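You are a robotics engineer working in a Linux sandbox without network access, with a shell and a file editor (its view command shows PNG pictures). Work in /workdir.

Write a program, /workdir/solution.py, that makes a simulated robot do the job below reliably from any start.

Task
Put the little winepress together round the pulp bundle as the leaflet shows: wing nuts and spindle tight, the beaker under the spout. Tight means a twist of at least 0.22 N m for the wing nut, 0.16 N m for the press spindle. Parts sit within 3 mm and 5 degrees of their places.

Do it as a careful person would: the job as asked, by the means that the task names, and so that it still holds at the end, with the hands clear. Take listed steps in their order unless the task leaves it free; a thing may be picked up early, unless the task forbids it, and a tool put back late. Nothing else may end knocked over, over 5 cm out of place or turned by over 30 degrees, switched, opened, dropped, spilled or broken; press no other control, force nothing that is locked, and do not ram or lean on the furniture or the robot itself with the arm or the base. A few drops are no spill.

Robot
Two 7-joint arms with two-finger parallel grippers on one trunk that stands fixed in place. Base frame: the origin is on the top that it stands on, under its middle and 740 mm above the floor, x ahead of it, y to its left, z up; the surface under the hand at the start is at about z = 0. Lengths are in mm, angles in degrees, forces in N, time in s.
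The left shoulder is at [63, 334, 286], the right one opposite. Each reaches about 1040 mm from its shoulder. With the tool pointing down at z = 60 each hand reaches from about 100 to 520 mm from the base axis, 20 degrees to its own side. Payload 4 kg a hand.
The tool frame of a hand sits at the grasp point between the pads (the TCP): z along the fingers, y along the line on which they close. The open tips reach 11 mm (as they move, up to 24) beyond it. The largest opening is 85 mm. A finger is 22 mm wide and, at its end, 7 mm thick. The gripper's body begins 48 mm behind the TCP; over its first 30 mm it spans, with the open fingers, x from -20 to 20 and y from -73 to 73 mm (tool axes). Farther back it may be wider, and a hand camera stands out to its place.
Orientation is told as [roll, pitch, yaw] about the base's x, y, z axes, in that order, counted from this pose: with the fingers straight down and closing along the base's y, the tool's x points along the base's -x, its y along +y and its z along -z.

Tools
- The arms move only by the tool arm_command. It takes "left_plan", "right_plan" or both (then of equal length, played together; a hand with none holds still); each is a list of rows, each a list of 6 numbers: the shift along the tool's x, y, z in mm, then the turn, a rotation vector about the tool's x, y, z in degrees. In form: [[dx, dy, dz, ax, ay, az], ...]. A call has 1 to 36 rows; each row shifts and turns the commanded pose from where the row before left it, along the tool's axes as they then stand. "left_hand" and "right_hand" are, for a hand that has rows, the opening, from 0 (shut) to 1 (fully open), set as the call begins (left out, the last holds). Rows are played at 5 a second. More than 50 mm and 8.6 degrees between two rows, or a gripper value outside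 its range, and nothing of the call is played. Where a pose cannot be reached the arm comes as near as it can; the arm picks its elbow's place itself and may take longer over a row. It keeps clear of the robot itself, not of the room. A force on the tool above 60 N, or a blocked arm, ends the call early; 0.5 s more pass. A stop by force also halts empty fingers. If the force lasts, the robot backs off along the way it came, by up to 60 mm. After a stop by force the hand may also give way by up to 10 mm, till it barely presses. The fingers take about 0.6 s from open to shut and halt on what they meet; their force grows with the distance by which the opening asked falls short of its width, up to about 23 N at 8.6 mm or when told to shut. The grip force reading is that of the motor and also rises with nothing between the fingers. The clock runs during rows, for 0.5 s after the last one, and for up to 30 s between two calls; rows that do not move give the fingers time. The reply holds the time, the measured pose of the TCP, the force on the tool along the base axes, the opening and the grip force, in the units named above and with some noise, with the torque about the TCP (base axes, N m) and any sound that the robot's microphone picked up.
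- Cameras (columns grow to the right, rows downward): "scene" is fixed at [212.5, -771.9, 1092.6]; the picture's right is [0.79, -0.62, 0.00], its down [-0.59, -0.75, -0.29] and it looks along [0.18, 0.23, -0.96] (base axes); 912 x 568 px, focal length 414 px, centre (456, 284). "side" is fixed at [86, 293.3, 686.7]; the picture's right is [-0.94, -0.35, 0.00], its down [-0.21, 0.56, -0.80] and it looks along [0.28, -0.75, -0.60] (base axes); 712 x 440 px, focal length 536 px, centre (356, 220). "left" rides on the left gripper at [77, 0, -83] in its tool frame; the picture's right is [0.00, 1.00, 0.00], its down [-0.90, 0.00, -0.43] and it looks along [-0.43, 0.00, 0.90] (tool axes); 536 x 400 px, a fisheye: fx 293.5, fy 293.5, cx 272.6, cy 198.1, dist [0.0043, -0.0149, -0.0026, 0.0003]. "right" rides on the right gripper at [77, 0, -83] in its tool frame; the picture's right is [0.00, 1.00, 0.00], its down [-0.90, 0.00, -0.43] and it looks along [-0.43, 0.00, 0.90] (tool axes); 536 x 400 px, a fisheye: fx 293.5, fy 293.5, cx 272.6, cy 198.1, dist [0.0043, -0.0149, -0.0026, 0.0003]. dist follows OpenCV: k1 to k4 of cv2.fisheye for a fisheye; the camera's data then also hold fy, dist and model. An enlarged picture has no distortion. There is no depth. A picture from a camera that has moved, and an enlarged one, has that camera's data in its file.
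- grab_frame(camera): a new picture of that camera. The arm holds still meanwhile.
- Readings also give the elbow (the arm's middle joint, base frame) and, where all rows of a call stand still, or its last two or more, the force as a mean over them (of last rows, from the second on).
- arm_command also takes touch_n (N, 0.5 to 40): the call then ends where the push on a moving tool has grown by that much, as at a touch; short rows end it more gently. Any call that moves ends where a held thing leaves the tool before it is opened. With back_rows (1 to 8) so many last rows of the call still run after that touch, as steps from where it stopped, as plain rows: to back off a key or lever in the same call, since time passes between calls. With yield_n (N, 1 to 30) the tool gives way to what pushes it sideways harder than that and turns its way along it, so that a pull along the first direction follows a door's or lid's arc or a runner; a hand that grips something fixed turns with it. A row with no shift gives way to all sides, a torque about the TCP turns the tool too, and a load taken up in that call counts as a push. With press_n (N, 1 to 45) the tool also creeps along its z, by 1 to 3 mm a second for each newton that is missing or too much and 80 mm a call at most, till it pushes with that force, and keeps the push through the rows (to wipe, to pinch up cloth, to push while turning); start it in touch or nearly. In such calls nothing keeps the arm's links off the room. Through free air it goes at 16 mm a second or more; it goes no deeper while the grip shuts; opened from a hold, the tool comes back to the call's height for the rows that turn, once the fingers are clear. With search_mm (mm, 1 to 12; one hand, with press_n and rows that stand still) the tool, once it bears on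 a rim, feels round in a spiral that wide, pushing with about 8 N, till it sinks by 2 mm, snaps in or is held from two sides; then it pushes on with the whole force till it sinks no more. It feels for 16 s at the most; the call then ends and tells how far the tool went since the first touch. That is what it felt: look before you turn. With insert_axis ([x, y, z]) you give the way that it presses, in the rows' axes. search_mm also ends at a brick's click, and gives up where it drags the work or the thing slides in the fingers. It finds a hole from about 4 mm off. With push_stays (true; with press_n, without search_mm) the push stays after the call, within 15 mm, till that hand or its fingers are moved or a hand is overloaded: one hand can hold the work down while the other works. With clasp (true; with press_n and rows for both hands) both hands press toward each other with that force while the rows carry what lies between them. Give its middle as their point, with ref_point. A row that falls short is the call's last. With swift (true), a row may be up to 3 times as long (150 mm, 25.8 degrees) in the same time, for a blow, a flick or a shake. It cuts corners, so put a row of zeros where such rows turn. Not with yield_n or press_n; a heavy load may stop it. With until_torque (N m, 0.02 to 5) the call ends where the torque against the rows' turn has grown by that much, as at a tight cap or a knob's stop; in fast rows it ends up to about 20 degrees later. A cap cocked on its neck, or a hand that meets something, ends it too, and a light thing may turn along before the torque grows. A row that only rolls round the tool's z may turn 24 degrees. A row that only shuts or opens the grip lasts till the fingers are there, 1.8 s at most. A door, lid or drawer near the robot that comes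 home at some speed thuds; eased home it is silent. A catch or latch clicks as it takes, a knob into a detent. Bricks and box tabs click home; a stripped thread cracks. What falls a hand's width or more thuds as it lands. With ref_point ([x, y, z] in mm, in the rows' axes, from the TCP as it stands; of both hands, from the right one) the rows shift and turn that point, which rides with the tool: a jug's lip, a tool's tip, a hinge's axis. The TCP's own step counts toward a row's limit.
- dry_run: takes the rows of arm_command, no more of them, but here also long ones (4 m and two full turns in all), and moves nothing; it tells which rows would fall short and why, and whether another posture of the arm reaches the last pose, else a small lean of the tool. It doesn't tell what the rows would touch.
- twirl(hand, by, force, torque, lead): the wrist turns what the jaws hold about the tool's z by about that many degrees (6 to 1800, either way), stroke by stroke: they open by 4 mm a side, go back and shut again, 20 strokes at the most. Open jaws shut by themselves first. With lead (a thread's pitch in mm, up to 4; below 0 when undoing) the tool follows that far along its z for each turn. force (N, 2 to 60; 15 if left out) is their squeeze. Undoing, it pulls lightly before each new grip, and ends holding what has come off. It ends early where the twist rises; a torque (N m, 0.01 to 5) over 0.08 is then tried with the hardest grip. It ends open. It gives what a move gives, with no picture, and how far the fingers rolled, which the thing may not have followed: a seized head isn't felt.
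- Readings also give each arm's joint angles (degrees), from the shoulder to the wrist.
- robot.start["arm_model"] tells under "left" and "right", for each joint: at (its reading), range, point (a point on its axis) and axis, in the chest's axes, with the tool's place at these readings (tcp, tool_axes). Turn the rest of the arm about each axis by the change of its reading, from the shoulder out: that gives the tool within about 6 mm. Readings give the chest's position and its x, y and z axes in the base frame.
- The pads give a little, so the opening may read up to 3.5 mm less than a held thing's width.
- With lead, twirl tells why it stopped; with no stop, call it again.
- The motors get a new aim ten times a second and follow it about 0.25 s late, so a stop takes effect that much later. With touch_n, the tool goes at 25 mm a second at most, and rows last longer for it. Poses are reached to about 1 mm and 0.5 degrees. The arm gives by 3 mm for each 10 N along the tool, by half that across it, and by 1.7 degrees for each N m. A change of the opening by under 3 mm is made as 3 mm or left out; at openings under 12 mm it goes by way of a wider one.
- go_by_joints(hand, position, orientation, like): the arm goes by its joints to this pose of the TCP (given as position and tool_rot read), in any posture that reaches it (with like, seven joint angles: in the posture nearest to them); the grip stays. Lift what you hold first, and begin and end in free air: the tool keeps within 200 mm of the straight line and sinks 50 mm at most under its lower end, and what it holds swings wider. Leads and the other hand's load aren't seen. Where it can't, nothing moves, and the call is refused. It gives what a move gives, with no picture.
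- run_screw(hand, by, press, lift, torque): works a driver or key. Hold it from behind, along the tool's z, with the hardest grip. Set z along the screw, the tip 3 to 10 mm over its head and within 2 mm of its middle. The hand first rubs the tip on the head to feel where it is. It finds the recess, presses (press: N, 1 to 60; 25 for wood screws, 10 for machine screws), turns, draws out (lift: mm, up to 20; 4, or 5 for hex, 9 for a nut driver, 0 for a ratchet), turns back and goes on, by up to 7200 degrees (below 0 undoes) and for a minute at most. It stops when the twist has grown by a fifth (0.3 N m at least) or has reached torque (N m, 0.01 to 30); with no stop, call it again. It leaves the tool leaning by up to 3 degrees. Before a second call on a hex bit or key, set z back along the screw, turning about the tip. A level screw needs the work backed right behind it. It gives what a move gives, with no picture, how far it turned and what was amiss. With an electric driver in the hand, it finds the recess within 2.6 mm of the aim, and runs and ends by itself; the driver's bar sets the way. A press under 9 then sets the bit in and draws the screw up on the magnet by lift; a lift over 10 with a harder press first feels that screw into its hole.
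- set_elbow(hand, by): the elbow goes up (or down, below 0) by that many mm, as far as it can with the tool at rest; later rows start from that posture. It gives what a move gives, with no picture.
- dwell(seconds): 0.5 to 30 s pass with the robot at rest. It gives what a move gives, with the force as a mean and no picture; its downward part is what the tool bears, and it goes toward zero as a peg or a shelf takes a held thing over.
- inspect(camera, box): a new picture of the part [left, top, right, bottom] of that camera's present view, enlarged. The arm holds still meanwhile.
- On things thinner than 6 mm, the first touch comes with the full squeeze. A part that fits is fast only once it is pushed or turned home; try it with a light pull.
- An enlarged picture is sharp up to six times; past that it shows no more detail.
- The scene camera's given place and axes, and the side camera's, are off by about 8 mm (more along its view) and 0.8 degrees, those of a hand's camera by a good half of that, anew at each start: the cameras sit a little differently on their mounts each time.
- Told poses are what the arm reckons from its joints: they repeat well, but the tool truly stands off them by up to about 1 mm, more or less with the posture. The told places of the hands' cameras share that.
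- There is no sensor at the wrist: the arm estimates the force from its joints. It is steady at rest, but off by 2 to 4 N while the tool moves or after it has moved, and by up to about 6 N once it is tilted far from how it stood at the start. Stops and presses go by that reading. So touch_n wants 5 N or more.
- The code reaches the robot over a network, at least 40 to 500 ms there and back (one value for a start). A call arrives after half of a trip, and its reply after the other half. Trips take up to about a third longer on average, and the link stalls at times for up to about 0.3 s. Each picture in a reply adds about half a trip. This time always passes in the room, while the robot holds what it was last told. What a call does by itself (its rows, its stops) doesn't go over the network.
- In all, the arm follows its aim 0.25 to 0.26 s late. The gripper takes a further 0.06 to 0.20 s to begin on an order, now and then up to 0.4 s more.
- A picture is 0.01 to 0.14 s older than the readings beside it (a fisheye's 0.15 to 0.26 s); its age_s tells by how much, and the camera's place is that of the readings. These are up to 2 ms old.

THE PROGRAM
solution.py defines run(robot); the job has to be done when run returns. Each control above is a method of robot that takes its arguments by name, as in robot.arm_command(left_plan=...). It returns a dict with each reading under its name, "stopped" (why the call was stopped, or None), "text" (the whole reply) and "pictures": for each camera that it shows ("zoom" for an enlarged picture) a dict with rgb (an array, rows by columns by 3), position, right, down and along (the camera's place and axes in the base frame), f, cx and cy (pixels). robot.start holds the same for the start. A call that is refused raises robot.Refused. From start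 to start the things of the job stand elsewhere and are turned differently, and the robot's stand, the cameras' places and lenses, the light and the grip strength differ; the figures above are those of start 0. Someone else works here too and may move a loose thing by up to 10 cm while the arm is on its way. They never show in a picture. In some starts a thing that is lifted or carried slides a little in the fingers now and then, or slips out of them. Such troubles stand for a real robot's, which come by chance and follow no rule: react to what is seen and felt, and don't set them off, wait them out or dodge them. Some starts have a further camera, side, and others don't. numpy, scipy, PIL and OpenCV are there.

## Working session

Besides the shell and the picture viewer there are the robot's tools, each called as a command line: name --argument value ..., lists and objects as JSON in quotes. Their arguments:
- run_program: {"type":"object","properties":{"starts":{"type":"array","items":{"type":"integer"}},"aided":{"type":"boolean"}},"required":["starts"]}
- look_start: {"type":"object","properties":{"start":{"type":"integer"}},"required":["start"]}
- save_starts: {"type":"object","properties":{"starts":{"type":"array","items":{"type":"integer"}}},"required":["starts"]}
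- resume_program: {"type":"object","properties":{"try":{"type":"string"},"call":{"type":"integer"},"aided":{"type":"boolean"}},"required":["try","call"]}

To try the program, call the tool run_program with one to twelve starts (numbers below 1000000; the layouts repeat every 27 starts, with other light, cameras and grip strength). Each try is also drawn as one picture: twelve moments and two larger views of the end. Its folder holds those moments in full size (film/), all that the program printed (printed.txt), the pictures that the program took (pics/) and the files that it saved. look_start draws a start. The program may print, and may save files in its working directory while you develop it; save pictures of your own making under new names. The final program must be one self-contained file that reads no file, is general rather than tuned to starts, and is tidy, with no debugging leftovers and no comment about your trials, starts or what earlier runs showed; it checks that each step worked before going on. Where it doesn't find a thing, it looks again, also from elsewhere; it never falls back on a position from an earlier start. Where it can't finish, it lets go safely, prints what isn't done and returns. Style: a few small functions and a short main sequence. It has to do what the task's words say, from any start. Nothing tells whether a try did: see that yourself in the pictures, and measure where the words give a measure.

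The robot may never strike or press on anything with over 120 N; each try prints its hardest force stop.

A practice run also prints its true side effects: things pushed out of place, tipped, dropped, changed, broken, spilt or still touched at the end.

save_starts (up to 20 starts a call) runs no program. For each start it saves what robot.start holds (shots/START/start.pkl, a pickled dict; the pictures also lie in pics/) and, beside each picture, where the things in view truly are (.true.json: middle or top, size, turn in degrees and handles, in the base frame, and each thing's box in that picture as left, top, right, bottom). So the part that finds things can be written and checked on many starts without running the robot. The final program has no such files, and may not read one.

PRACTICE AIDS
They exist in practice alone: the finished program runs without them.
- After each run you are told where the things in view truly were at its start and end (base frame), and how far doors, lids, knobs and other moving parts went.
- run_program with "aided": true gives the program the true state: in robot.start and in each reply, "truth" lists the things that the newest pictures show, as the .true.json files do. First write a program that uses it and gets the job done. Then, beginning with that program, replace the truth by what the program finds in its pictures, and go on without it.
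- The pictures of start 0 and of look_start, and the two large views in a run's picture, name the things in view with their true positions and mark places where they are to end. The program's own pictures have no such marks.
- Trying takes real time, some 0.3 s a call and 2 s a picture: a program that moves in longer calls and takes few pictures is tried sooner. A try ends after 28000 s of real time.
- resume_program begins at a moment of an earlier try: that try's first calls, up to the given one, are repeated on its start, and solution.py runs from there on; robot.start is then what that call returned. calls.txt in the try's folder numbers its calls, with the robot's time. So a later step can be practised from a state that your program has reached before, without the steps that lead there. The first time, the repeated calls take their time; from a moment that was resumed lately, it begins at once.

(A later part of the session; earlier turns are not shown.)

```bash
cd /workdir && wc -l src/*.py && cat src/10_geometry.py src/20_shapes.py src/30_vision.py
```

```text
   66 src/10_geometry.py
  170 src/20_shapes.py
  172 src/30_vision.py
  149 src/35_parts.py
  198 src/40_motion.py
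  210 src/50_bench.py
   51 src/55_grips.py
  288 src/60_work.py
   16 src/dev.py
 1320 total
"""Put the little winepress together with the right arm, guided by its hand camera.

Parts are found by matching their edges to pictures. Poses are 4 x 4 matrices; lengths are
in mm and angles in degrees. A part's origin is the middle of its underside.
"""
from contextlib import suppress
from functools import lru_cache, partial
from itertools import product

import cv2
import numpy as np
from scipy.optimize import least_squares
from scipy.spatial import ConvexHull
from scipy.spatial.transform import Rotation

norm = np.linalg.norm
inv = np.linalg.inv


class Failed(Exception):
    """A step did not work; the message says what went wrong."""


# ---------------------------------------------------------------- geometry

def pose(x=0, y=0, z=0, yaw=0, pitch=0, roll=0):
    T = np.eye(4)
    T[:3, :3] = Rotation.from_euler('xyz', [roll, pitch, yaw], degrees=True).as_matrix()
    T[:3, 3] = x, y, z
    return T


def step(rows):
    """The poses that rows of a shift and a rotation vector stand for."""
    rows = np.asarray(rows, float)
    T = np.zeros(rows.shape[:-1] + (4, 4))
    turns = Rotation.from_rotvec(np.radians(rows[..., 3:]).reshape(-1, 3)).as_matrix()
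    T[..., :3, :3] = turns.reshape(rows.shape[:-1] + (3, 3))
    T[..., :3, 3], T[..., 3, 3] = rows[..., :3], 1
    return T


def gap(A, B):
    """The shift and the rotation vector that lead from A to B, in the axes of A."""
    D = inv(A) @ B
    turn = Rotation.from_matrix(D[..., :3, :3]).as_rotvec()
    return np.concatenate([D[..., :3, 3], np.degrees(turn)], -1)


def placed(T, points):
    return points @ np.swapaxes(T[..., :3, :3], -1, -2) + T[..., None, :3, 3]


def raised(T, by):
    return pose(z=by) @ T


def bearing(v):
    return np.degrees(np.arctan2(v[..., 1], v[..., 0]))


def tilt(T):
    return np.degrees(np.arccos(np.clip(T[..., 2, 2], -1, 1)))


DOWN = pose(pitch=180)


# ---------------------------------------------------------------- shapes

def circle(r, z, x=0, y=0, start=0, end=360, corners=48):
    a = np.radians(np.linspace(start, end, corners + 1))
    return np.column_stack([x + r * np.cos(a), y + r * np.sin(a), np.full_like(a, z)])


def rod(r, z0, z1, x=0, y=0):
    return np.vstack([circle(r, z, x, y, corners=int(np.clip(r, 16, 32)))[1:] for z in (z0, z1)])


def box(xs, ys, zs):
    return np.array(list(product(xs, ys, zs)), float)


def wall(r0, r1, z0, z1):
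    """A ring, as convex pieces."""
    return [np.vstack([circle(r, z, 0, 0, a, a + 30, 2) for r in (r0, r1) for z in (z0, z1)])
            for a in range(0, 360, 30)]


def dots(line, spacing):
    """Points spread along a line, each followed by the line's direction there."""
    line = np.asarray(line, float)
    pieces = np.diff(line, axis=0)
    lengths = norm(pieces, axis=1)
    ends = np.cumsum(lengths)
    count = max(1, round(ends[-1] / spacing))
    along = (np.arange(count) + 0.5) / count * ends[-1]
    i = np.searchsorted(ends, along)
    ways = pieces[i] / lengths[i, None]
    return np.hstack([line[i + 1] - ways * (ends[i] - along)[:, None], ways])


def creases(solid, spacing):
    """Dots on the edges of a convex solid, each followed by the two planes that meet there."""
    hull = ConvexHull(solid)
    planes = hull.equations
    return np.array([[*dot, *planes[i], *planes[j]]
                     for i, near in enumerate(hull.neighbors) for k, j in enumerate(near)
                     if j > i and planes[i, :3] @ planes[j, :3] < 0.9999
                     for dot in dots(solid[np.delete(hull.simplices[i], k)], spacing)])


class Shape:
    """Convex solids whose outlines show, further lines that show, and solids that only add bulk."""

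    def __init__(self, outlined, lines=(), bulk=(), spacing=3):
        self.solids = [*outlined, *bulk]
        self.creases = np.vstack([np.zeros((0, 14))] + [creases(solid, spacing) for solid in outlined])
        self.marks = np.vstack([np.zeros((0, 6))] + [dots(line, spacing) for line in lines])
        skin = np.vstack(self.solids + [creases(solid, 12)[:, :3] for solid in self.solids])
        self.skin = skin[np.unique(np.round(skin / 5), axis=0, return_index=True)[1]]
        faces = [np.unique(ConvexHull(solid).equations.round(3), axis=0) for solid in self.solids]
        self.faces = np.array([np.resize(f, (max(map(len, faces)), 4)) for f in faces])

    def outline(self, eye):
        """The points at which an eye may see an edge, and the edges' directions."""
        facing = self.creases[:, 6:].reshape(-1, 2, 4) @ [*eye, 1] > 0
        edges = np.vstack([self.marks, self.creases[facing[:, 0] != facing[:, 1], :6]])
        return edges[:, :3], edges[:, 3:]

    def hides(self, points, eye, grown):
        """Which points are behind this shape as seen from eye, if it is grown by so much."""
        normals, offsets = self.faces[..., :3], self.faces[..., 3] - grown
        a, b = np.tensordot(points, normals, (1, 2)) + offsets, normals @ eye + offsets
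        t = a / (a - b + 1e-9)
        enter, leave = np.where(a > 0, t, 0).max(2), np.where(b > 0, t, 1).min(2)
        return ((enter < leave) & ~((a > 0) & (b > 0)).any(2)).any(1)


class Group:
    """Shapes that move as one, each with its pose in their common frame."""

    def __init__(self, members):
        self.members = members

    def outline(self, eye):
        pieces = [(X, *shape.outline(placed(inv(X), eye[None])[0])) for shape, X in self.members]
        return (np.vstack([placed(X, points) for X, points, _ in pieces]),
                np.vstack([ways @ X[:3, :3].T for X, _, ways in pieces]))

    def hides(self, points, eye, grown):
        return np.any([shape.hides(placed(inv(X), points), placed(inv(X), eye[None])[0], grown)
                       for shape, X in self.members], axis=0)


def finger_reach(width):
    """How far the fingertips stand out beyond the TCP."""
    return 24.3 - 57 * (1 - np.cos(np.arcsin(width / 114 - 0.099)))


@lru_cache(None)
def gripper(width):
    tip, y = finger_reach(width), width / 2
    solids = [box((-20, 20), (-45, 45), (-106, -50)), box((-56, 0), (-19, 19), (-127, -83)),
              box((0, 78), (-45, 45), (-180, -140)), rod(44, -310, -104),
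              np.vstack([box((89, 101), (-15, 15), (-90, -122)), box((30, 80), (-15, 15), (-104, -122))])]
    for s in (-1, 1):
        solids += [np.vstack([box((-11, 11), (s * y, s * (y + 7)), (tip,)),
                              box((-11, 11), (s * y, s * (y + 14)), (tip - 14, tip - 38))]),
                   np.vstack([box((-17, 17), (s * y, s * (y + 26)), (tip - 40,)),
                              box((-19, 19), (s * 5, s * (64 + width / 9)), (-60, -90))])]
    return Shape([], bulk=solids)


def finger_faces(width):
    """The sides of the fingers that face the hand camera."""
    corners = box((11,), width / 2 + np.array([1.1, 6.1]), finger_reach(width) - np.array([3.8, 37.5]))[[0, 1, 3, 2, 0]]
    return Shape([], [corners, corners * (1, -1, 1)], [box((-20, 20), (-45, 45), (-106, -50))], 1)


def press_shape():
    posts = [rod(*sizes, x) for x in (-125, 125) for sizes in ((8, 46, 172), (4, 172, 202))]
    bulk = [rod(91.8, 50, 70), rod(72, 70, 76), box((-34, 34), (-147, -70), (0, 4)),
            box((-30, 30), (-88, -70), (4, 50)), box((-11, 11), (-111, -88), (53, 66)),
            box((-139, 139), (-17, 17), (18, 46))] + [box((x, x + 24), (-95, 95), (0, 34)) for x in (-137, 113)]
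    lines = [circle(r, 70, start=-80, end=260) for r in (87.7, 91.8)]
    lines += [circle(r, 4, 0, -116, 150, 390) for r in (24.5, 27.8)]
    lines += [[(-34, -105, 4), (-34, -147, 4), (34, -147, 4), (34, -105, 4)]]
    for slot, (y, z, half) in product(SLOTS, ((-4.7, 18.3, 16), (4.6, 18.3, 16), (11.1, 20.6, 23))):
        lines.append(placed(slot, box((-half, half), (y,), (z,))))
    return Shape(posts, lines, bulk, 6)


def stave_shape():
    solid = np.vstack([box((-17, 17), (-3, 3), (2.5, 91.5)), box((-15.5, 15.5), (-4.5, 4.5), (2.5, 91.5)),
                       box((-14.5, 14.5), (-2.5, 2.5), (0, 94))])
    return Shape([solid], spacing=2.5)


def beam_shape():
    holes = [circle(r, 18, x) for r, x in ((6, 0), (14.5, 0), (4.5, -125), (4.5, 125))]
    top = box((-141, 141), (-17, 17), (18,))[[0, 1, 3, 2, 0]]
    return Shape([box((-141, 141), (-17, 17), (0, 18))], [top, *holes])


def nut_shape():
    corners = (9, 3), (19, 5.5), (23, 14.5), (21, 22.5), (14.3, 22.7), (9, 13)
    wings = [np.array([(s * x, y, z) for x, z in corners for y in (-2, 2)]) for s in (-1, 1)]
    return Shape([rod(9.4, 0, 12.6), *wings], [circle(4.3, 0), circle(4.3, 12.6), circle(9.4, 12.6)], spacing=1.5)


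def spindle_shape():
    bar = np.vstack([box((-x, x), (-y, y), (60.5 - z, 60.5 + z))
                     for x, y, z in ((27.6, 3.8, 5.2), (24.8, 6.6, 5.2), (24.8, 3.8, 8), (26.8, 5.8, 7.2))])
    pilot = np.vstack([rod(2.7, 0, 1), rod(5.2, 3.7, 21)])
    return Shape([bar, pilot, rod(6.7, 21, 49.5), rod(10.9, 49.5, 67.5)], spacing=1.5)


def leaflet_shape():
    sheet = np.array([(149, 210, 257), (0, 210, 0), (0, -210, 0), (149, -210, 257)])
    return Shape([], [sheet], [np.vstack([sheet, box((240,), (-210, 210), (0,))])], 10)


SLOTS = [pose(yaw=40 * k - 160) @ pose(0, 59.5, 58) for k in range(9)]
STUDS = [pose(x, 0, 197.5) for x in (-125, 125)]
PRESS, STAVE, BEAM, NUT, SPINDLE = press_shape(), stave_shape(), beam_shape(), nut_shape(), spindle_shape()
BUNDLE = Shape([np.vstack([rod(49.5, 9.5, 25), rod(47.5, 4, 31.5), rod(40, 0, 1)])], [circle(10.2, 55)] * 3,
               [rod(10.2, 32, 55)])
HOOP = Shape([], [circle(56.2, 19), circle(70.5, 19), circle(70.5, 0)],
             wall(56.2, 70.5, 16, 19) + wall(68, 70.5, 0, 16), 4)
FOLLOWER = Shape([rod(52, 0, 13), rod(20, 13, 42)], [circle(52, 13), circle(13, 45)])
BEAKER = Shape([np.vstack([rod(22.2, 0, 1), rod(24.8, 37, 38)])], [circle(24.8, 38), circle(22, 38)], spacing=2)
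BLOCK = Shape([box((-27.7, 27.7), (-27.7, 27.7), (0, 30))], [circle(7.8, 30)])
RACK = Shape([box((-79, 79), (-65, 65), (0, 20))], spacing=5)
LEAFLET = leaflet_shape()
TRUNK = Shape([], bulk=[rod(50, 0, 150), rod(25, 0, 900), rod(55, 0, 330, 60, -330), rod(55, 0, 330, 60, 330)])


# ---------------------------------------------------------------- pictures

def camera_pose(picture):
    T = np.eye(4)
    T[:3] = np.column_stack([picture[key] for key in ('right', 'down', 'along', 'position')])
    return T


def to_pixels(lens, points):
    """Where points given in the camera's axes show in its picture."""
    xy, depth = points[..., :2], points[..., 2:]
    if lens.get('model') == 'fisheye':
        r = np.hypot(xy[..., :1], xy[..., 1:]) + 1e-9
        angle = np.minimum(np.arctan2(r, depth), 1.3)
        xy = xy / r * angle * np.polyval([*lens['dist'][::-1], 1], angle ** 2)
    else:
        xy = xy / np.maximum(depth, 1)
    return xy * (lens['f'], lens.get('fy', lens['f'])) + (lens['cx'], lens['cy'])


def sample(image, pixels):
    flat = pixels.reshape(-1, pixels.shape[-2], 2).astype(np.float32)
    values = cv2.remap(image, flat, None, cv2.INTER_LINEAR, borderMode=cv2.BORDER_REPLICATE)
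    return values.reshape(pixels.shape[:-1] + image.shape[2:])


def blurred(image, sigma):
    return cv2.GaussianBlur(image, (0, 0), sigma)


def edge_field(image):
    """For each pixel the doubled direction across its edge: a vector of length 1 on a clear one."""
    gx, gy = (cv2.Sobel(blurred(image, 0.7), -1, *d) for d in ((1, 0), (0, 1)))
    energy = (gx ** 2 + gy ** 2).sum(2)
    scale = cv2.dilate(energy, np.ones((3, 3))) + 0.02 + 4 * np.median(energy)
    return np.dstack([(gx ** 2 - gy ** 2).sum(2), (2 * gx * gy).sum(2)]) / scale[..., None]


def doubled(normals):
    x, y = normals.T
    return np.column_stack([x * x - y * y, 2 * x * y])


class View:
    """A picture of the hand camera."""

    mount = np.eye(4)  # the camera on the tool, as told
    error = np.eye(4)  # how it truly stands off that

    def __init__(self, picture, width, load=()):
        self.lens, self.told = picture, camera_pose(picture)
        self.tool = self.told @ inv(View.mount)
        self.riders = [(gripper(round(width)), self.tool, 1)] + [(shape, self.tool @ X, 3) for shape, X in load]
        self.image = np.log(picture['rgb'].astype(np.float32) + 25)
        self.field = edge_field(self.image)

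    @property
    def camera(self):
        return self.told @ View.error

    def pixels(self, X, points):
        return to_pixels(self.lens, placed(inv(self.camera) @ X, points))

    def shows(self, points, things=()):
        """Which points are in the picture, and hidden neither by the gripper nor by things."""
        uv, eye = self.pixels(np.eye(4), points), self.camera[:3, 3]
        free = ((uv > 4) & (uv < np.array(self.image.shape[1::-1]) - 5)).all(1)
        for shape, X, grown in self.riders + [(*thing, -0.4) for thing in things]:
            free[free] = ~shape.hides(placed(inv(X), points[free]), placed(inv(X), eye[None])[0], grown)
        return free

    def edges(self, shape, X, others):
        """The edge points of a shape at X that show, and the normals of the edges in the picture."""
        points, ways = shape.outline((inv(X) @ self.camera)[:3, 3])
        shown = self.shows(placed(X, points), [(shape, X), *others])
        points, ways = points[shown], ways[shown]
        along = self.pixels(X, points + 0.1 * ways) - self.pixels(X, points)
        return points, along[:, ::-1] * (1, -1) / (norm(along, axis=1, keepdims=True) + 1e-9)

    def offsets(self, uv, normals, reach):
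        """How far along their normals the nearest edges lie from uv, and how much each is worth."""
        t = np.arange(-reach - 1.5, reach + 1.6, 0.5)
        at = uv[:, None] + t[:, None] * normals[:, None]
        profile = sum(sample(self.image, at + s * normals[:, None, ::-1] * (1, -1)) for s in (-1.5, 0, 1.5)) / 3
        slope = norm(profile[:, 4:] - profile[:, :-4], axis=2)
        left, mid, right, t = slope[:, :-2], slope[:, 1:-1], slope[:, 2:], t[3:-3]
        peaks = np.where((mid >= left) & (mid > right), mid, 0)
        best = np.arange(len(uv)), (np.sqrt(peaks) * np.exp(-(t / reach) ** 2)).argmax(1)
        offset = t[best[1]] + 0.25 * ((left - right) / np.minimum(left - 2 * mid + right, -1e-6))[best].clip(-1, 1)
        return offset, peaks[best] ** 2 / (peaks[best] ** 2 + 0.004) / (1 + (3 * offset / reach) ** 2)


def agreement(views, edges, poses, blur=0.7):
    """How well edge points, carried to each of the poses, lie on like edges of the pictures."""
    total = sum((sample(blurred(view.field, blur), view.pixels(poses, points)) * doubled(normals)).sum((-1, -2))
                for view, (points, normals) in zip(views, edges) if len(points))
    return total / max(30, sum(len(points) for points, _ in edges)) + np.zeros(poses.shape[:-2])


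def refine(shape, views, others, place, d, spread):
    """Gauss-Newton steps that draw the edges of a shape at place(d) onto those in the pictures."""
    for reach in (4, 3, 2, 2):
        matrix, vector = np.diag(spread ** -2.0), -d / spread ** 2
        poses = place(d + np.vstack([np.zeros(6), 0.05 * np.eye(6)]))
        for view in views:
            points, normals = view.edges(shape, poses[0], others)
            if len(points):
                uv = view.pixels(poses, points)
                offset, weight = view.offsets(uv[0], normals, reach)
                slopes = ((uv[1:] - uv[0]) * normals).sum(2) / 0.05
                matrix += slopes * weight @ slopes.T
                vector += slopes * weight @ offset
        d = d + np.linalg.solve(matrix, vector)
    return d


def fit(shape, X, views, spread, others=(), pivot=None):
    """The pose near X where a shape matches the pictures best, and how well it does (0 to 1).

    spread tells how far off X may be, along and about the axes of pivot (or its own).
    """
    pivot, spread = X if pivot is None else pivot, np.maximum(spread, 0.01)
    random = np.random.default_rng(0)

    def place(d):
        return pivot @ step(d) @ inv(pivot) @ X

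    best = np.zeros((1, 6))
    for share in (1, 0.45, 0.2, 0.1):
        edges = [view.edges(shape, place(best[0]), others) for view in views]
        every = sum(len(points) for points, _ in edges) // 200 + 1
        edges = [(points[::every], normals[::every]) for points, normals in edges]
        view, points = max(zip(views, (points for points, _ in edges)), key=lambda pair: len(pair[1]))
        if len(points) < 4:
            return X, 0
        noise = random.normal(size=(1200, 6)) * spread * share
        scatter = view.pixels(place(best[0] + noise[:50]), points).std(0).mean()
        tries = np.vstack([best, np.resize(best, noise.shape) + noise])
        scores = agreement(views, edges, place(tries), np.clip(scatter / 5, 0.8, 5))
        best = tries[np.argsort(-scores * (1 - 0.008 * ((tries / spread) ** 2).sum(1)))[:30]]
    X = place(refine(shape, views, others, place, best[0], spread))
    return X, float(agreement(views, [view.edges(shape, X, others) for view in views], X))


def calibrate(views, press, close_up, fingers):
    """Find how the camera truly sits, from views of the press and one of the fingers; returns the press's pose."""
    def sighting(shape, X, view, spread):
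        X, quality = fit(shape, X, [view], spread)
        log('calibration fit', round(quality, 2), gap(view.tool, X) if shape is fingers else ''); keep(view, shape, X, ())  #dev
        points = view.edges(shape, X, ())[0]
        return [(view, points, view.pixels(X, points))] * (quality > 0.4)

    def misfit(d):
        View.error = step(d[:6])
        errors = [view.pixels(view.tool if view is close_up else press @ step(d[6:]), points) - uv
                  for view, points, uv in seen]
        return np.concatenate([error.ravel() / 8 for error in errors] + [d / (5, 5, 5, .6, .6, .6, 10, 10, .3, .1, .1, 5)])

    press = pose(*press[:2, 3], 0, bearing(press[:3, 0]))
    seen = sum((sighting(PRESS, press, view, (6, 6, 5, 0.7, 0.7, 2)) for view in views), [])
    if len(seen) < 3:
        raise Failed('the pictures do not show the base clearly')
    d = least_squares(misfit, np.zeros(12), loss='soft_l1').x
    log('calibrated', d.round(2).tolist(), round(abs(misfit(d)[:-12]).mean() * 8, 2))  #dev
    close_up.riders = []
    seen += sighting(fingers, close_up.tool, close_up, (0.7, 1, 0.7, 0, 0, 0))
    d = least_squares(misfit, d, loss='soft_l1').x
    log('calibrated', d.round(2).tolist(), round(abs(misfit(d)[:-12]).mean() * 8, 2))  #dev
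    View.error = step(d[:6])
    return press @ step(d[6:])
```

```bash
cd /workdir && cat src/35_parts.py src/40_motion.py
```

```text
# ---------------------------------------------------------------- the parts, and finding them

class Kind:
    """A kind of part.

    In a close view its edges match at least as well as match. tint is its hue, saturation and
    brightness against the table, each with its scatter, and spots are points that show it. It looks
    the same after a turn by period (0: by any). rests are the ways in which it can lie, give or take
    slack in mm and degrees, and lying it may roll by so much. Each pinch is a frame between the pads
    with its y along their closing, the width there, how far the fingertips go below it, and how far
    they may lean. The weak pinches only serve to set it down in another way.
    """

    def __init__(self, name, shape, match, tint, spots, period=0, pinches=(), weak=(), rests=(np.eye(4),),
                 slack=0.4, roll=0):
        self.name, self.shape, self.match, self.tint, self.spots = name, shape, match, np.array(tint), np.array(spots)
        self.period, self.pinches, self.weak = period, list(pinches), list(weak)
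        self.rests, self.slack, self.roll = rests, slack, roll
        self.middle = (shape.skin.min(0) + shape.skin.max(0)) / 2
        self.radius = norm(shape.skin - self.middle, axis=1).max()

    def centre(self, X):
        return placed(X, self.middle[None])[0]

    def likeness(self, colours):
        """How much colours (logarithms, against the table) look like this kind: 0 to 1."""
        red, green, blue = np.moveaxis(colours, -1, 0)
        hue = np.degrees(np.arctan2(blue - green, red - green))
        offsets = np.stack([(hue - self.tint[0, 0] + 180) % 360 - 180,
                            np.hypot(red - green, blue - green) - self.tint[1, 0],
                            (red + green + blue) / 3 - self.tint[2, 0]], -1)
        return np.exp(-0.5 * ((offsets / self.tint[:, 1]) ** 2).sum(-1)).astype(np.float32)

    def stances(self):
        """The poses in which such a part can rest with its middle over the origin."""
        for rest in self.rests:
            rest = pose(*-self.centre(rest)[:2]) @ rest
            period = self.period if tilt(rest) < 45 else 360
            for yaw in np.linspace(0, period, int(np.radians(period) * self.radius / 6) + 1, endpoint=False):
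                yield pose(yaw=yaw) @ rest

    def fit(self, X, views, others, reach, slack=None):
        """The pose of such a part that lies within about reach of X, and how well it matches."""
        slack, lies = slack or self.slack, tilt(X) > 45
        turn = np.degrees(reach / self.radius) if self.period or lies else 0
        spread = reach, reach, slack, slack, slack + self.roll * lies, turn
        return fit(self.shape, X, views, spread, others, pose(*self.centre(X), bearing(X[:3, 0])))


def all_round(frame, *pinch, by=15, over=180):
    return [(pose(yaw=yaw) @ frame, *pinch) for yaw in range(0, over, by)]


ANY = (0, 1000)
OAK = (-51, 9), (0.44, 0.16), ANY
KINDS = {kind.name: kind for kind in (
    Kind('base', PRESS, 0.2, ((-12, 10), (0.5, 0.2), ANY), circle(89, 70, corners=12), 360),
    Kind('leaflet', LEAFLET, 0.2, ((-47, 20), (0.14, 0.1), (0.05, 0.4)), box((10,), range(-200, 201, 25), (17,)), 360),
    Kind('rack', RACK, 0.2, OAK, box((-70, -26, 26, 70), (-60, -24, 24, 60), (20,)), 180),
    Kind('block', BLOCK, 0.2, OAK, box((-20, 20), (-20, 20), (30,)), 90),
    Kind('beam', BEAM, 0.35, ((-9, 10), (0.78, 0.25), ANY), box((-135, -90, -40, 40, 90, 135), (-10, 10), (18,)), 180,
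         [(pose(z=10), 34, 7, 30)]),
    Kind('hoop', HOOP, 0.35, (ANY, (0.07, 0.15), (0.15, 0.5)), circle(63, 19, corners=12), 0,
         all_round(pose(0, 63, 14), 15, 4, 20, over=360)),
    Kind('follower', FOLLOWER, 0.33, ((-37, 10), (0.41, 0.15), (-0.67, 0.35)), circle(40, 13, corners=12), 0,
         all_round(pose(z=34), 40, 8, 40)),
    Kind('bundle', BUNDLE, 0.18, ((-5, 18), (0.27, 0.12), ANY), circle(32, 32, corners=12), 0,
         all_round(pose(z=47), 20.5, 8, 40), rests=[pose(z=4)], slack=2),
    Kind('stave', STAVE, 0.33, OAK, box((-12, 0, 12), (0,), (10, 47, 84)), 180,
         [(pose(z=84), 9, 10, 45), (pose(z=84, yaw=90), 34, 3.5, 50)], rests=[pose(z=4.5, roll=90)], slack=1),
    Kind('beaker', BEAKER, 0.26, ((60, 55), (0.08, 0.1), (-0.42, 0.25)), circle(22, 34, corners=12), 0,
         all_round(pose(z=30), 48, 6, 45) + all_round(pose(0, 22.7, 32), 3, 6, 30, over=360)),
    Kind('spindle', SPINDLE, 0.22, (ANY, (0.11, 0.12), (-0.95, 0.25)), box((-22, -11, 0, 11, 22), (0,), (60,)), 180,
         [(pose(z=60.5, yaw=90), 56, 8, 50)], rests=[pose(z=11, roll=90)], slack=1.5, roll=3),
    Kind('nut', NUT, 0.25, ((-67, 10), (0.65, 0.25), ANY), [(-17, 0, 14), (0, 0, 6), (17, 0, 14)], 180,
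         [(pose(z=6.3), 18.8, 3.8, 10)], [(pose(z=14.5, yaw=90), 46, 7.5, 45)],
         rests=[pose(z=9.4, roll=90), pose()], slack=1.5, roll=8),
)}
POCKETS = [pose(x, y, 5) for x in (-52, 0, 52) for y in (-48, 0, 48)]
IN_BLOCK = [pose(z=5, yaw=yaw) for yaw in range(0, 180, 15)]


class Part:
    def __init__(self, kind, X):
        self.kind, self.X = kind, X
        self.origin, self.seat, self.done = None, None, False

    @property
    def skin(self):
        return placed(self.X, self.kind.shape.skin)


class Chart:
    """The table as seen from straight above, put together from several views."""

    cell = 3
    grid = np.stack(np.meshgrid(np.arange(-90, 750, cell), np.arange(-1030, 362, cell), [0.0]), -1)[:, :, 0]

    def __init__(self, views, things):
        self.views, self.things = views, things
        self.layer = lru_cache(None)(self.draw_layer)
        self.table = np.zeros(3)
        self.table = np.median(self.draw_layer(0)[60:-60, 20:-80, 2:].reshape(-1, 3), axis=0)
        bare = blurred((np.ptp(self.layer(0)[..., 2:], axis=2) < 0.18).astype(np.float32), 4) > 0.8
        patches = cv2.findContours(bare.astype(np.uint8), cv2.RETR_EXTERNAL, cv2.CHAIN_APPROX_SIMPLE)[0]
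        self.top = cv2.fillConvexPoly(np.zeros(bare.shape), cv2.convexHull(max(patches, key=cv2.contourArea)), 1)

    def draw_layer(self, z):
        """The edge field and the colours in the plane at height z."""
        total, weight = 0, 0
        coarse = self.grid[2::4, 2::4] + (0, 0, z)
        for view in self.views:
            image = sample(blurred(view.image, 0.6), view.pixels(pose(z=z), self.grid)) - self.table.astype(np.float32)
            seen = view.shows(coarse.reshape(-1, 3), self.things).reshape(coarse.shape[:2])
            seen = seen * (400 / norm(coarse - view.camera[:3, 3], axis=2)) ** 4
            seen = cv2.resize(cv2.erode(seen, np.ones((2, 2))), image.shape[1::-1])[..., None]
            total, weight = total + np.dstack([edge_field(image), image]) * seen, weight + seen
        return (total / (weight + 1e-3)).astype(np.float32)

    def likeness(self, kind, X):
        """How well the colours at a pose suit a kind of part."""
        colours = [sample(self.layer(6 * round(p[2] / 6)), (p[None, :2] - self.grid[0, 0, :2]) / self.cell)[0, 2:]
                   for p in placed(X, kind.spots)]
        return kind.likeness(np.array(colours)).mean()

    def matches(self, kind, room, count):
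        """The free places at which the chart looks most like a part of that kind."""
        def at(maps, point):
            x, y = np.round(point[:2] / self.cell).astype(int)
            return np.roll(maps(6 * round(point[2] / 6)), (-y, -x), (0, 1))

        tints = lru_cache(None)(lambda z: kind.likeness(self.layer(z)[..., 2:]))
        edges = lru_cache(None)(lambda z: blurred(self.layer(z)[..., :2], 0.7))
        stances, scores = list(kind.stances()), []
        for X in stances:
            points, ways = kind.shape.outline(placed(inv(X), np.array([[0, 0, 600]]))[0])
            points, ways = placed(X, points), ways @ X[:3, :3].T
            use = np.flatnonzero((abs(ways[:, 2]) < 0.5) & (points[:, 2] < 105))
            use = use[::len(use) // 40 + 1]
            outline = sum(at(edges, p) @ d for p, d in zip(points[use], -doubled(ways[use, :2]).astype(np.float32)))
            scores.append(outline / len(use) * sum(at(tints, p) for p in placed(X, kind.spots)) / len(kind.spots))
        best, which, found = np.max(scores, 0) * self.top * (room.height(self.grid) < 10), np.argmax(scores, 0), []
        for _ in range(count):
            cell = np.unravel_index(best.argmax(), best.shape)
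            found.append(pose(*self.grid[cell]) @ stances[which[cell]])
            cv2.circle(best, (int(cell[1]), int(cell[0])), 6, 0, -1)
        return found


# ---------------------------------------------------------------- the arm

SHOULDER = np.array([60, -330, 286])
UPPER_ARM, FOREARM, HAND = 421, 314, 310
MAP_CORNER, MAP_CELL, MAP_SIZE = np.array([-200, -1200]), 2, (900, 600)


def joints(T):
    """The joint angles (7 x ...) at which the arm reaches tool poses T with its elbow up."""
    def turn(a, b, axis):
        return np.arctan2((np.cross(a, b) * axis).sum(-1), (a * b).sum(-1))

    way = T[..., :3, 2]
    wrist = T[..., :3, 3] - HAND * way - SHOULDER
    span = norm(wrist, axis=-1)
    swing = np.arctan2(wrist[..., 1], wrist[..., 0])
    elbow = np.arccos(np.clip((span ** 2 - UPPER_ARM ** 2 - FOREARM ** 2) / (2 * UPPER_ARM * FOREARM), -1, 1))
    lift = np.arccos(wrist[..., 2] / span) - np.arctan2(FOREARM * np.sin(elbow), UPPER_ARM + FOREARM * np.cos(elbow))
    out = np.sin(lift + elbow)
    forearm = np.stack([out * np.cos(swing), out * np.sin(swing), np.cos(lift + elbow)], -1)
    across = np.stack([-np.sin(swing), np.cos(swing), 0 * swing], -1)
    hinge = np.cross(forearm, way)
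    bend = np.arctan2(norm(hinge, axis=-1), (forearm * way).sum(-1))
    return np.degrees([swing, lift, 0 * swing, elbow, turn(across, hinge, -forearm), bend,
                       turn(hinge, -T[..., :3, 1], -way)])


def strain(T):
    """How awkward tool poses are for the arm: infinite out of reach, 0 in easy reach."""
    swing, _, _, elbow, twist, bend, spin = joints(T)
    slack = np.array([(143.5 - elbow) / 10, (elbow - 10) / 25, (113 - bend) / 15, (bend - 12) / 15,
                      (150 - abs(twist)) / 50, (165 - abs(spin)) / 50, (150 - abs(swing)) / 30])
    return np.where(slack.min(0) > 0, (np.clip(1 - slack, 0, 1) ** 2).sum(0), np.inf)


def line(A, B, mm=45, degrees=8):
    """Poses after A on the straight way to B."""
    d = gap(A, B)
    count = int(max(norm(d[:3]) / mm, norm(d[3:]) / degrees)) + 1
    return A @ step(np.outer(np.arange(1, count + 1) / count, d))


def to_polar(T):
    """A tool pose as radius and bearing from the shoulder, height, lean about x and y, and yaw."""
    offset, axis = T[:3, 3] - SHOULDER, np.cross([0, 0, -1], T[:3, 2])
    lean = axis / (norm(axis) + 1e-9) * (180 - tilt(T))
    yaw = bearing((inv(step([0, 0, 0, *lean])) @ T @ DOWN)[:3, 0])
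    return np.array([norm(offset[:2]), bearing(offset), T[2, 3], lean[0], lean[1], yaw])


def from_polar(p):
    r, swing, z, lean_x, lean_y, yaw = np.transpose(p)
    x, y, o = SHOULDER[0] + r * np.cos(np.radians(swing)), SHOULDER[1] + r * np.sin(np.radians(swing)), 0 * r
    return step(np.stack([x, y, z, lean_x, lean_y, o], -1)) @ step(np.stack([o, o, o, o, o, yaw], -1)) @ DOWN


def overhead(p, height, lean):
    """Polar pose p lifted to height, with that share of its lean, and drawn into easy reach."""
    p = np.array([p[0], p[1], max(p[2], height), p[3] * lean, p[4] * lean, p[5]])
    radii = p[0] + np.array(sorted(range(-250, 251, 10), key=abs))
    elbows = joints(from_polar([[r, *p[1:]] for r in radii]))[3]
    p[0] = radii[np.argmax((elbows > 22) & (elbows < 141) & (radii > 130))]
    return p


def routes(A, B):
    """Ways from A to B: up, round the shoulder and down again."""
    a, b = to_polar(A), to_polar(B)
    for height, lean, wrap in product((0, 160, 230, 290, 350, 400), (1, 0), (0, 360, -360)):
        end = b + [0, 0, 0, 0, 0, wrap]
        if abs(end[5] - a[5]) > 400:
            continue
        corners, path = [a, overhead(a, height, lean), overhead(end, height, lean), end], [A[None]]
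        for p, q in zip(corners, corners[1:]):
            fine = from_polar(np.linspace(p, q, 9))
            d = gap(fine[:-1], fine[1:])
            count = int(np.ceil(8 * max(norm(d[:, :3], axis=1).max() / 45, norm(d[:, 3:], axis=1).max() / 8.2) - 0.01))
            path += [from_polar(np.linspace(p, q, count + 1))] * (count > 0)
        yield np.concatenate(path)


class Room:
    """How high things stand on the table, as a map with a close margin and one with a wide one."""

    def __init__(self, things):
        heights = np.zeros(MAP_SIZE, np.float32)
        solids = [placed(X, solid) for shape, X in things for solid in shape.solids]
        for solid in sorted(solids, key=lambda s: s[:, 2].max()):
            cells = np.round((solid[:, :2] - MAP_CORNER) / MAP_CELL).astype(np.int32)
            cv2.fillConvexPoly(heights, cv2.convexHull(cells), float(solid[:, 2].max()))
        self.close, self.wide = (cv2.dilate(heights, cv2.getStructuringElement(cv2.MORPH_ELLIPSE, (n, n))) + above
                                 for n, above in ((3, 1), (17, 14)))

    def height(self, points, wide=False):
        cells = np.round((points[..., :2] - MAP_CORNER) / MAP_CELL).astype(int)
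        cells = np.clip(cells, 0, np.array(MAP_SIZE[::-1]) - 1)
        return (self.wide if wide else self.close)[cells[..., 1], cells[..., 0]]

    def hits(self, T, points, wide=False):
        """Whether the points, carried to each of the poses T, would touch anything."""
        at = placed(T, points)
        return (at[..., 2] < self.height(at, wide)).any(-1)

    def cost(self, path, points):
        """The length of a path, with more for close passes; infinite if it is barred."""
        if np.isinf(strain(path[2:])).any() or (abs(np.diff(joints(path[2:])[[4, 6]])) > 60).any():
            return np.inf
        fine = (path[:-1, None] @ step(gap(path[:-1], path[1:])[:, None] * [[0], [1 / 3], [2 / 3]])).reshape(-1, 4, 4)
        clear_of_ends = np.minimum(*(norm(gap(end, fine), axis=1) for end in path[[0, -1]]))
        if self.hits(fine[clear_of_ends > 12], points).any():
            return np.inf
        return len(path) + 3 * self.hits(fine[clear_of_ends > 40], points, wide=True).sum()


class Hand:
    """The right hand: where it is, where it was sent, and its moves."""

    def __init__(self, robot):
        self.robot = robot
        self.read(robot.start)
        self.aim = self.at

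    def read(self, reply):
        roll, pitch, yaw = reply['right_tool_rot']
        self.at = pose(*reply['right_position'], yaw, pitch, roll) @ DOWN
        self.width, self.twist = reply['right_grip_width'], reply['right_torque'][2]
        self.reply = reply  #dev
        return reply['stopped']

    def rows(self, path):
        """The rows that lead through the poses of path, rounded as the arm takes them, and where they end."""
        rows, T = [], self.aim
        for goal in path:
            row = gap(T, goal)
            rows.append(row[:3].round(1).tolist() + row[3:].round(2).tolist())
            T = T @ step(rows[-1])
        return rows, T

    def play(self, path, width=None, **options):
        """Run through the poses of path. Returns why the move was stopped, or None."""
        if width is not None:
            options['right_hand'] = width / 85
        for first in range(0, len(path), 36):
            start, part = self.aim, path[first:first + 36]
            rows, end = self.rows(part)
            stopped = self.read(self.robot.arm_command(right_plan=rows, **options))
            self.aim = end
            trace(self, len(part), options)  #dev
            if stopped and 'measured one' not in stopped:
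                fine = np.concatenate([line(A, B, 0.2, 0.2) for A, B in zip([start, *part], part)])
                self.aim = fine[norm(gap(self.at, fine), axis=1).argmin()]
            if 'measured one' in (stopped or '') or norm(gap(self.aim, self.at)) > 4:
                self.aim = self.at
            if stopped:
                return stopped
        return None

    def move(self, goal, mm=45, wait=0, **options):
        """Go straight to goal, by mm in each row, and stay for wait rows."""
        return self.play([*line(self.aim, goal, mm), *[goal] * wait], **options)

    def roll(self, angle, pace, sink=0, wait=0, **options):
        """After wait rows, turn clockwise about the tool's axis by pace in each row, and sink along it."""
        shares = [0] * wait + [*np.linspace(0, 1, int(abs(angle) / pace) + 2)[1:]]
        return self.play([self.aim @ pose(z=sink * share, yaw=angle * share) for share in shares], **options)

    def toward(self, goal):
        """The aim that brings the hand to a goal near by, given how it now stands off its aim."""
        return self.aim @ inv(self.at) @ goal

    def grip(self, width):
        self.play([self.aim], width)
        return self.width

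    def feel(self):
        """Bear down on a rim and feel round for the hole."""
        self.play([self.aim], press_n=8, search_mm=6, insert_axis=(-self.aim[2, :3]).tolist())
        log('FEEL', self.reply['text'].split('\n')[-1], '|', self.reply['stopped'])  #dev
        self.aim = self.at

    def can_follow(self, path):
        every = len(path) // 36 + 1
        reply = self.robot.dry_run(right_plan=self.rows(path[::-1][::every][::-1])[0])
        if 'fall short' in reply['text']: log('  dry run:', reply['text'][:300])  #dev
        return 'fall short' not in reply['text']

    def go_by_joints(self, goal):
        """Go to goal, in free air, and end with the elbow up."""
        turn = Rotation.from_matrix((goal @ DOWN)[:3, :3]).as_euler('xyz', degrees=True)
        try:
            stopped = self.read(self.robot.go_by_joints(
                hand='right', position=goal[:3, 3].tolist(), orientation=turn.tolist(), like=joints(goal).tolist()))
        except self.robot.Refused as error:
            raise Failed(error)
        self.aim = self.at if stopped else goal
        trace(self, 0, 'joints')  #dev
```

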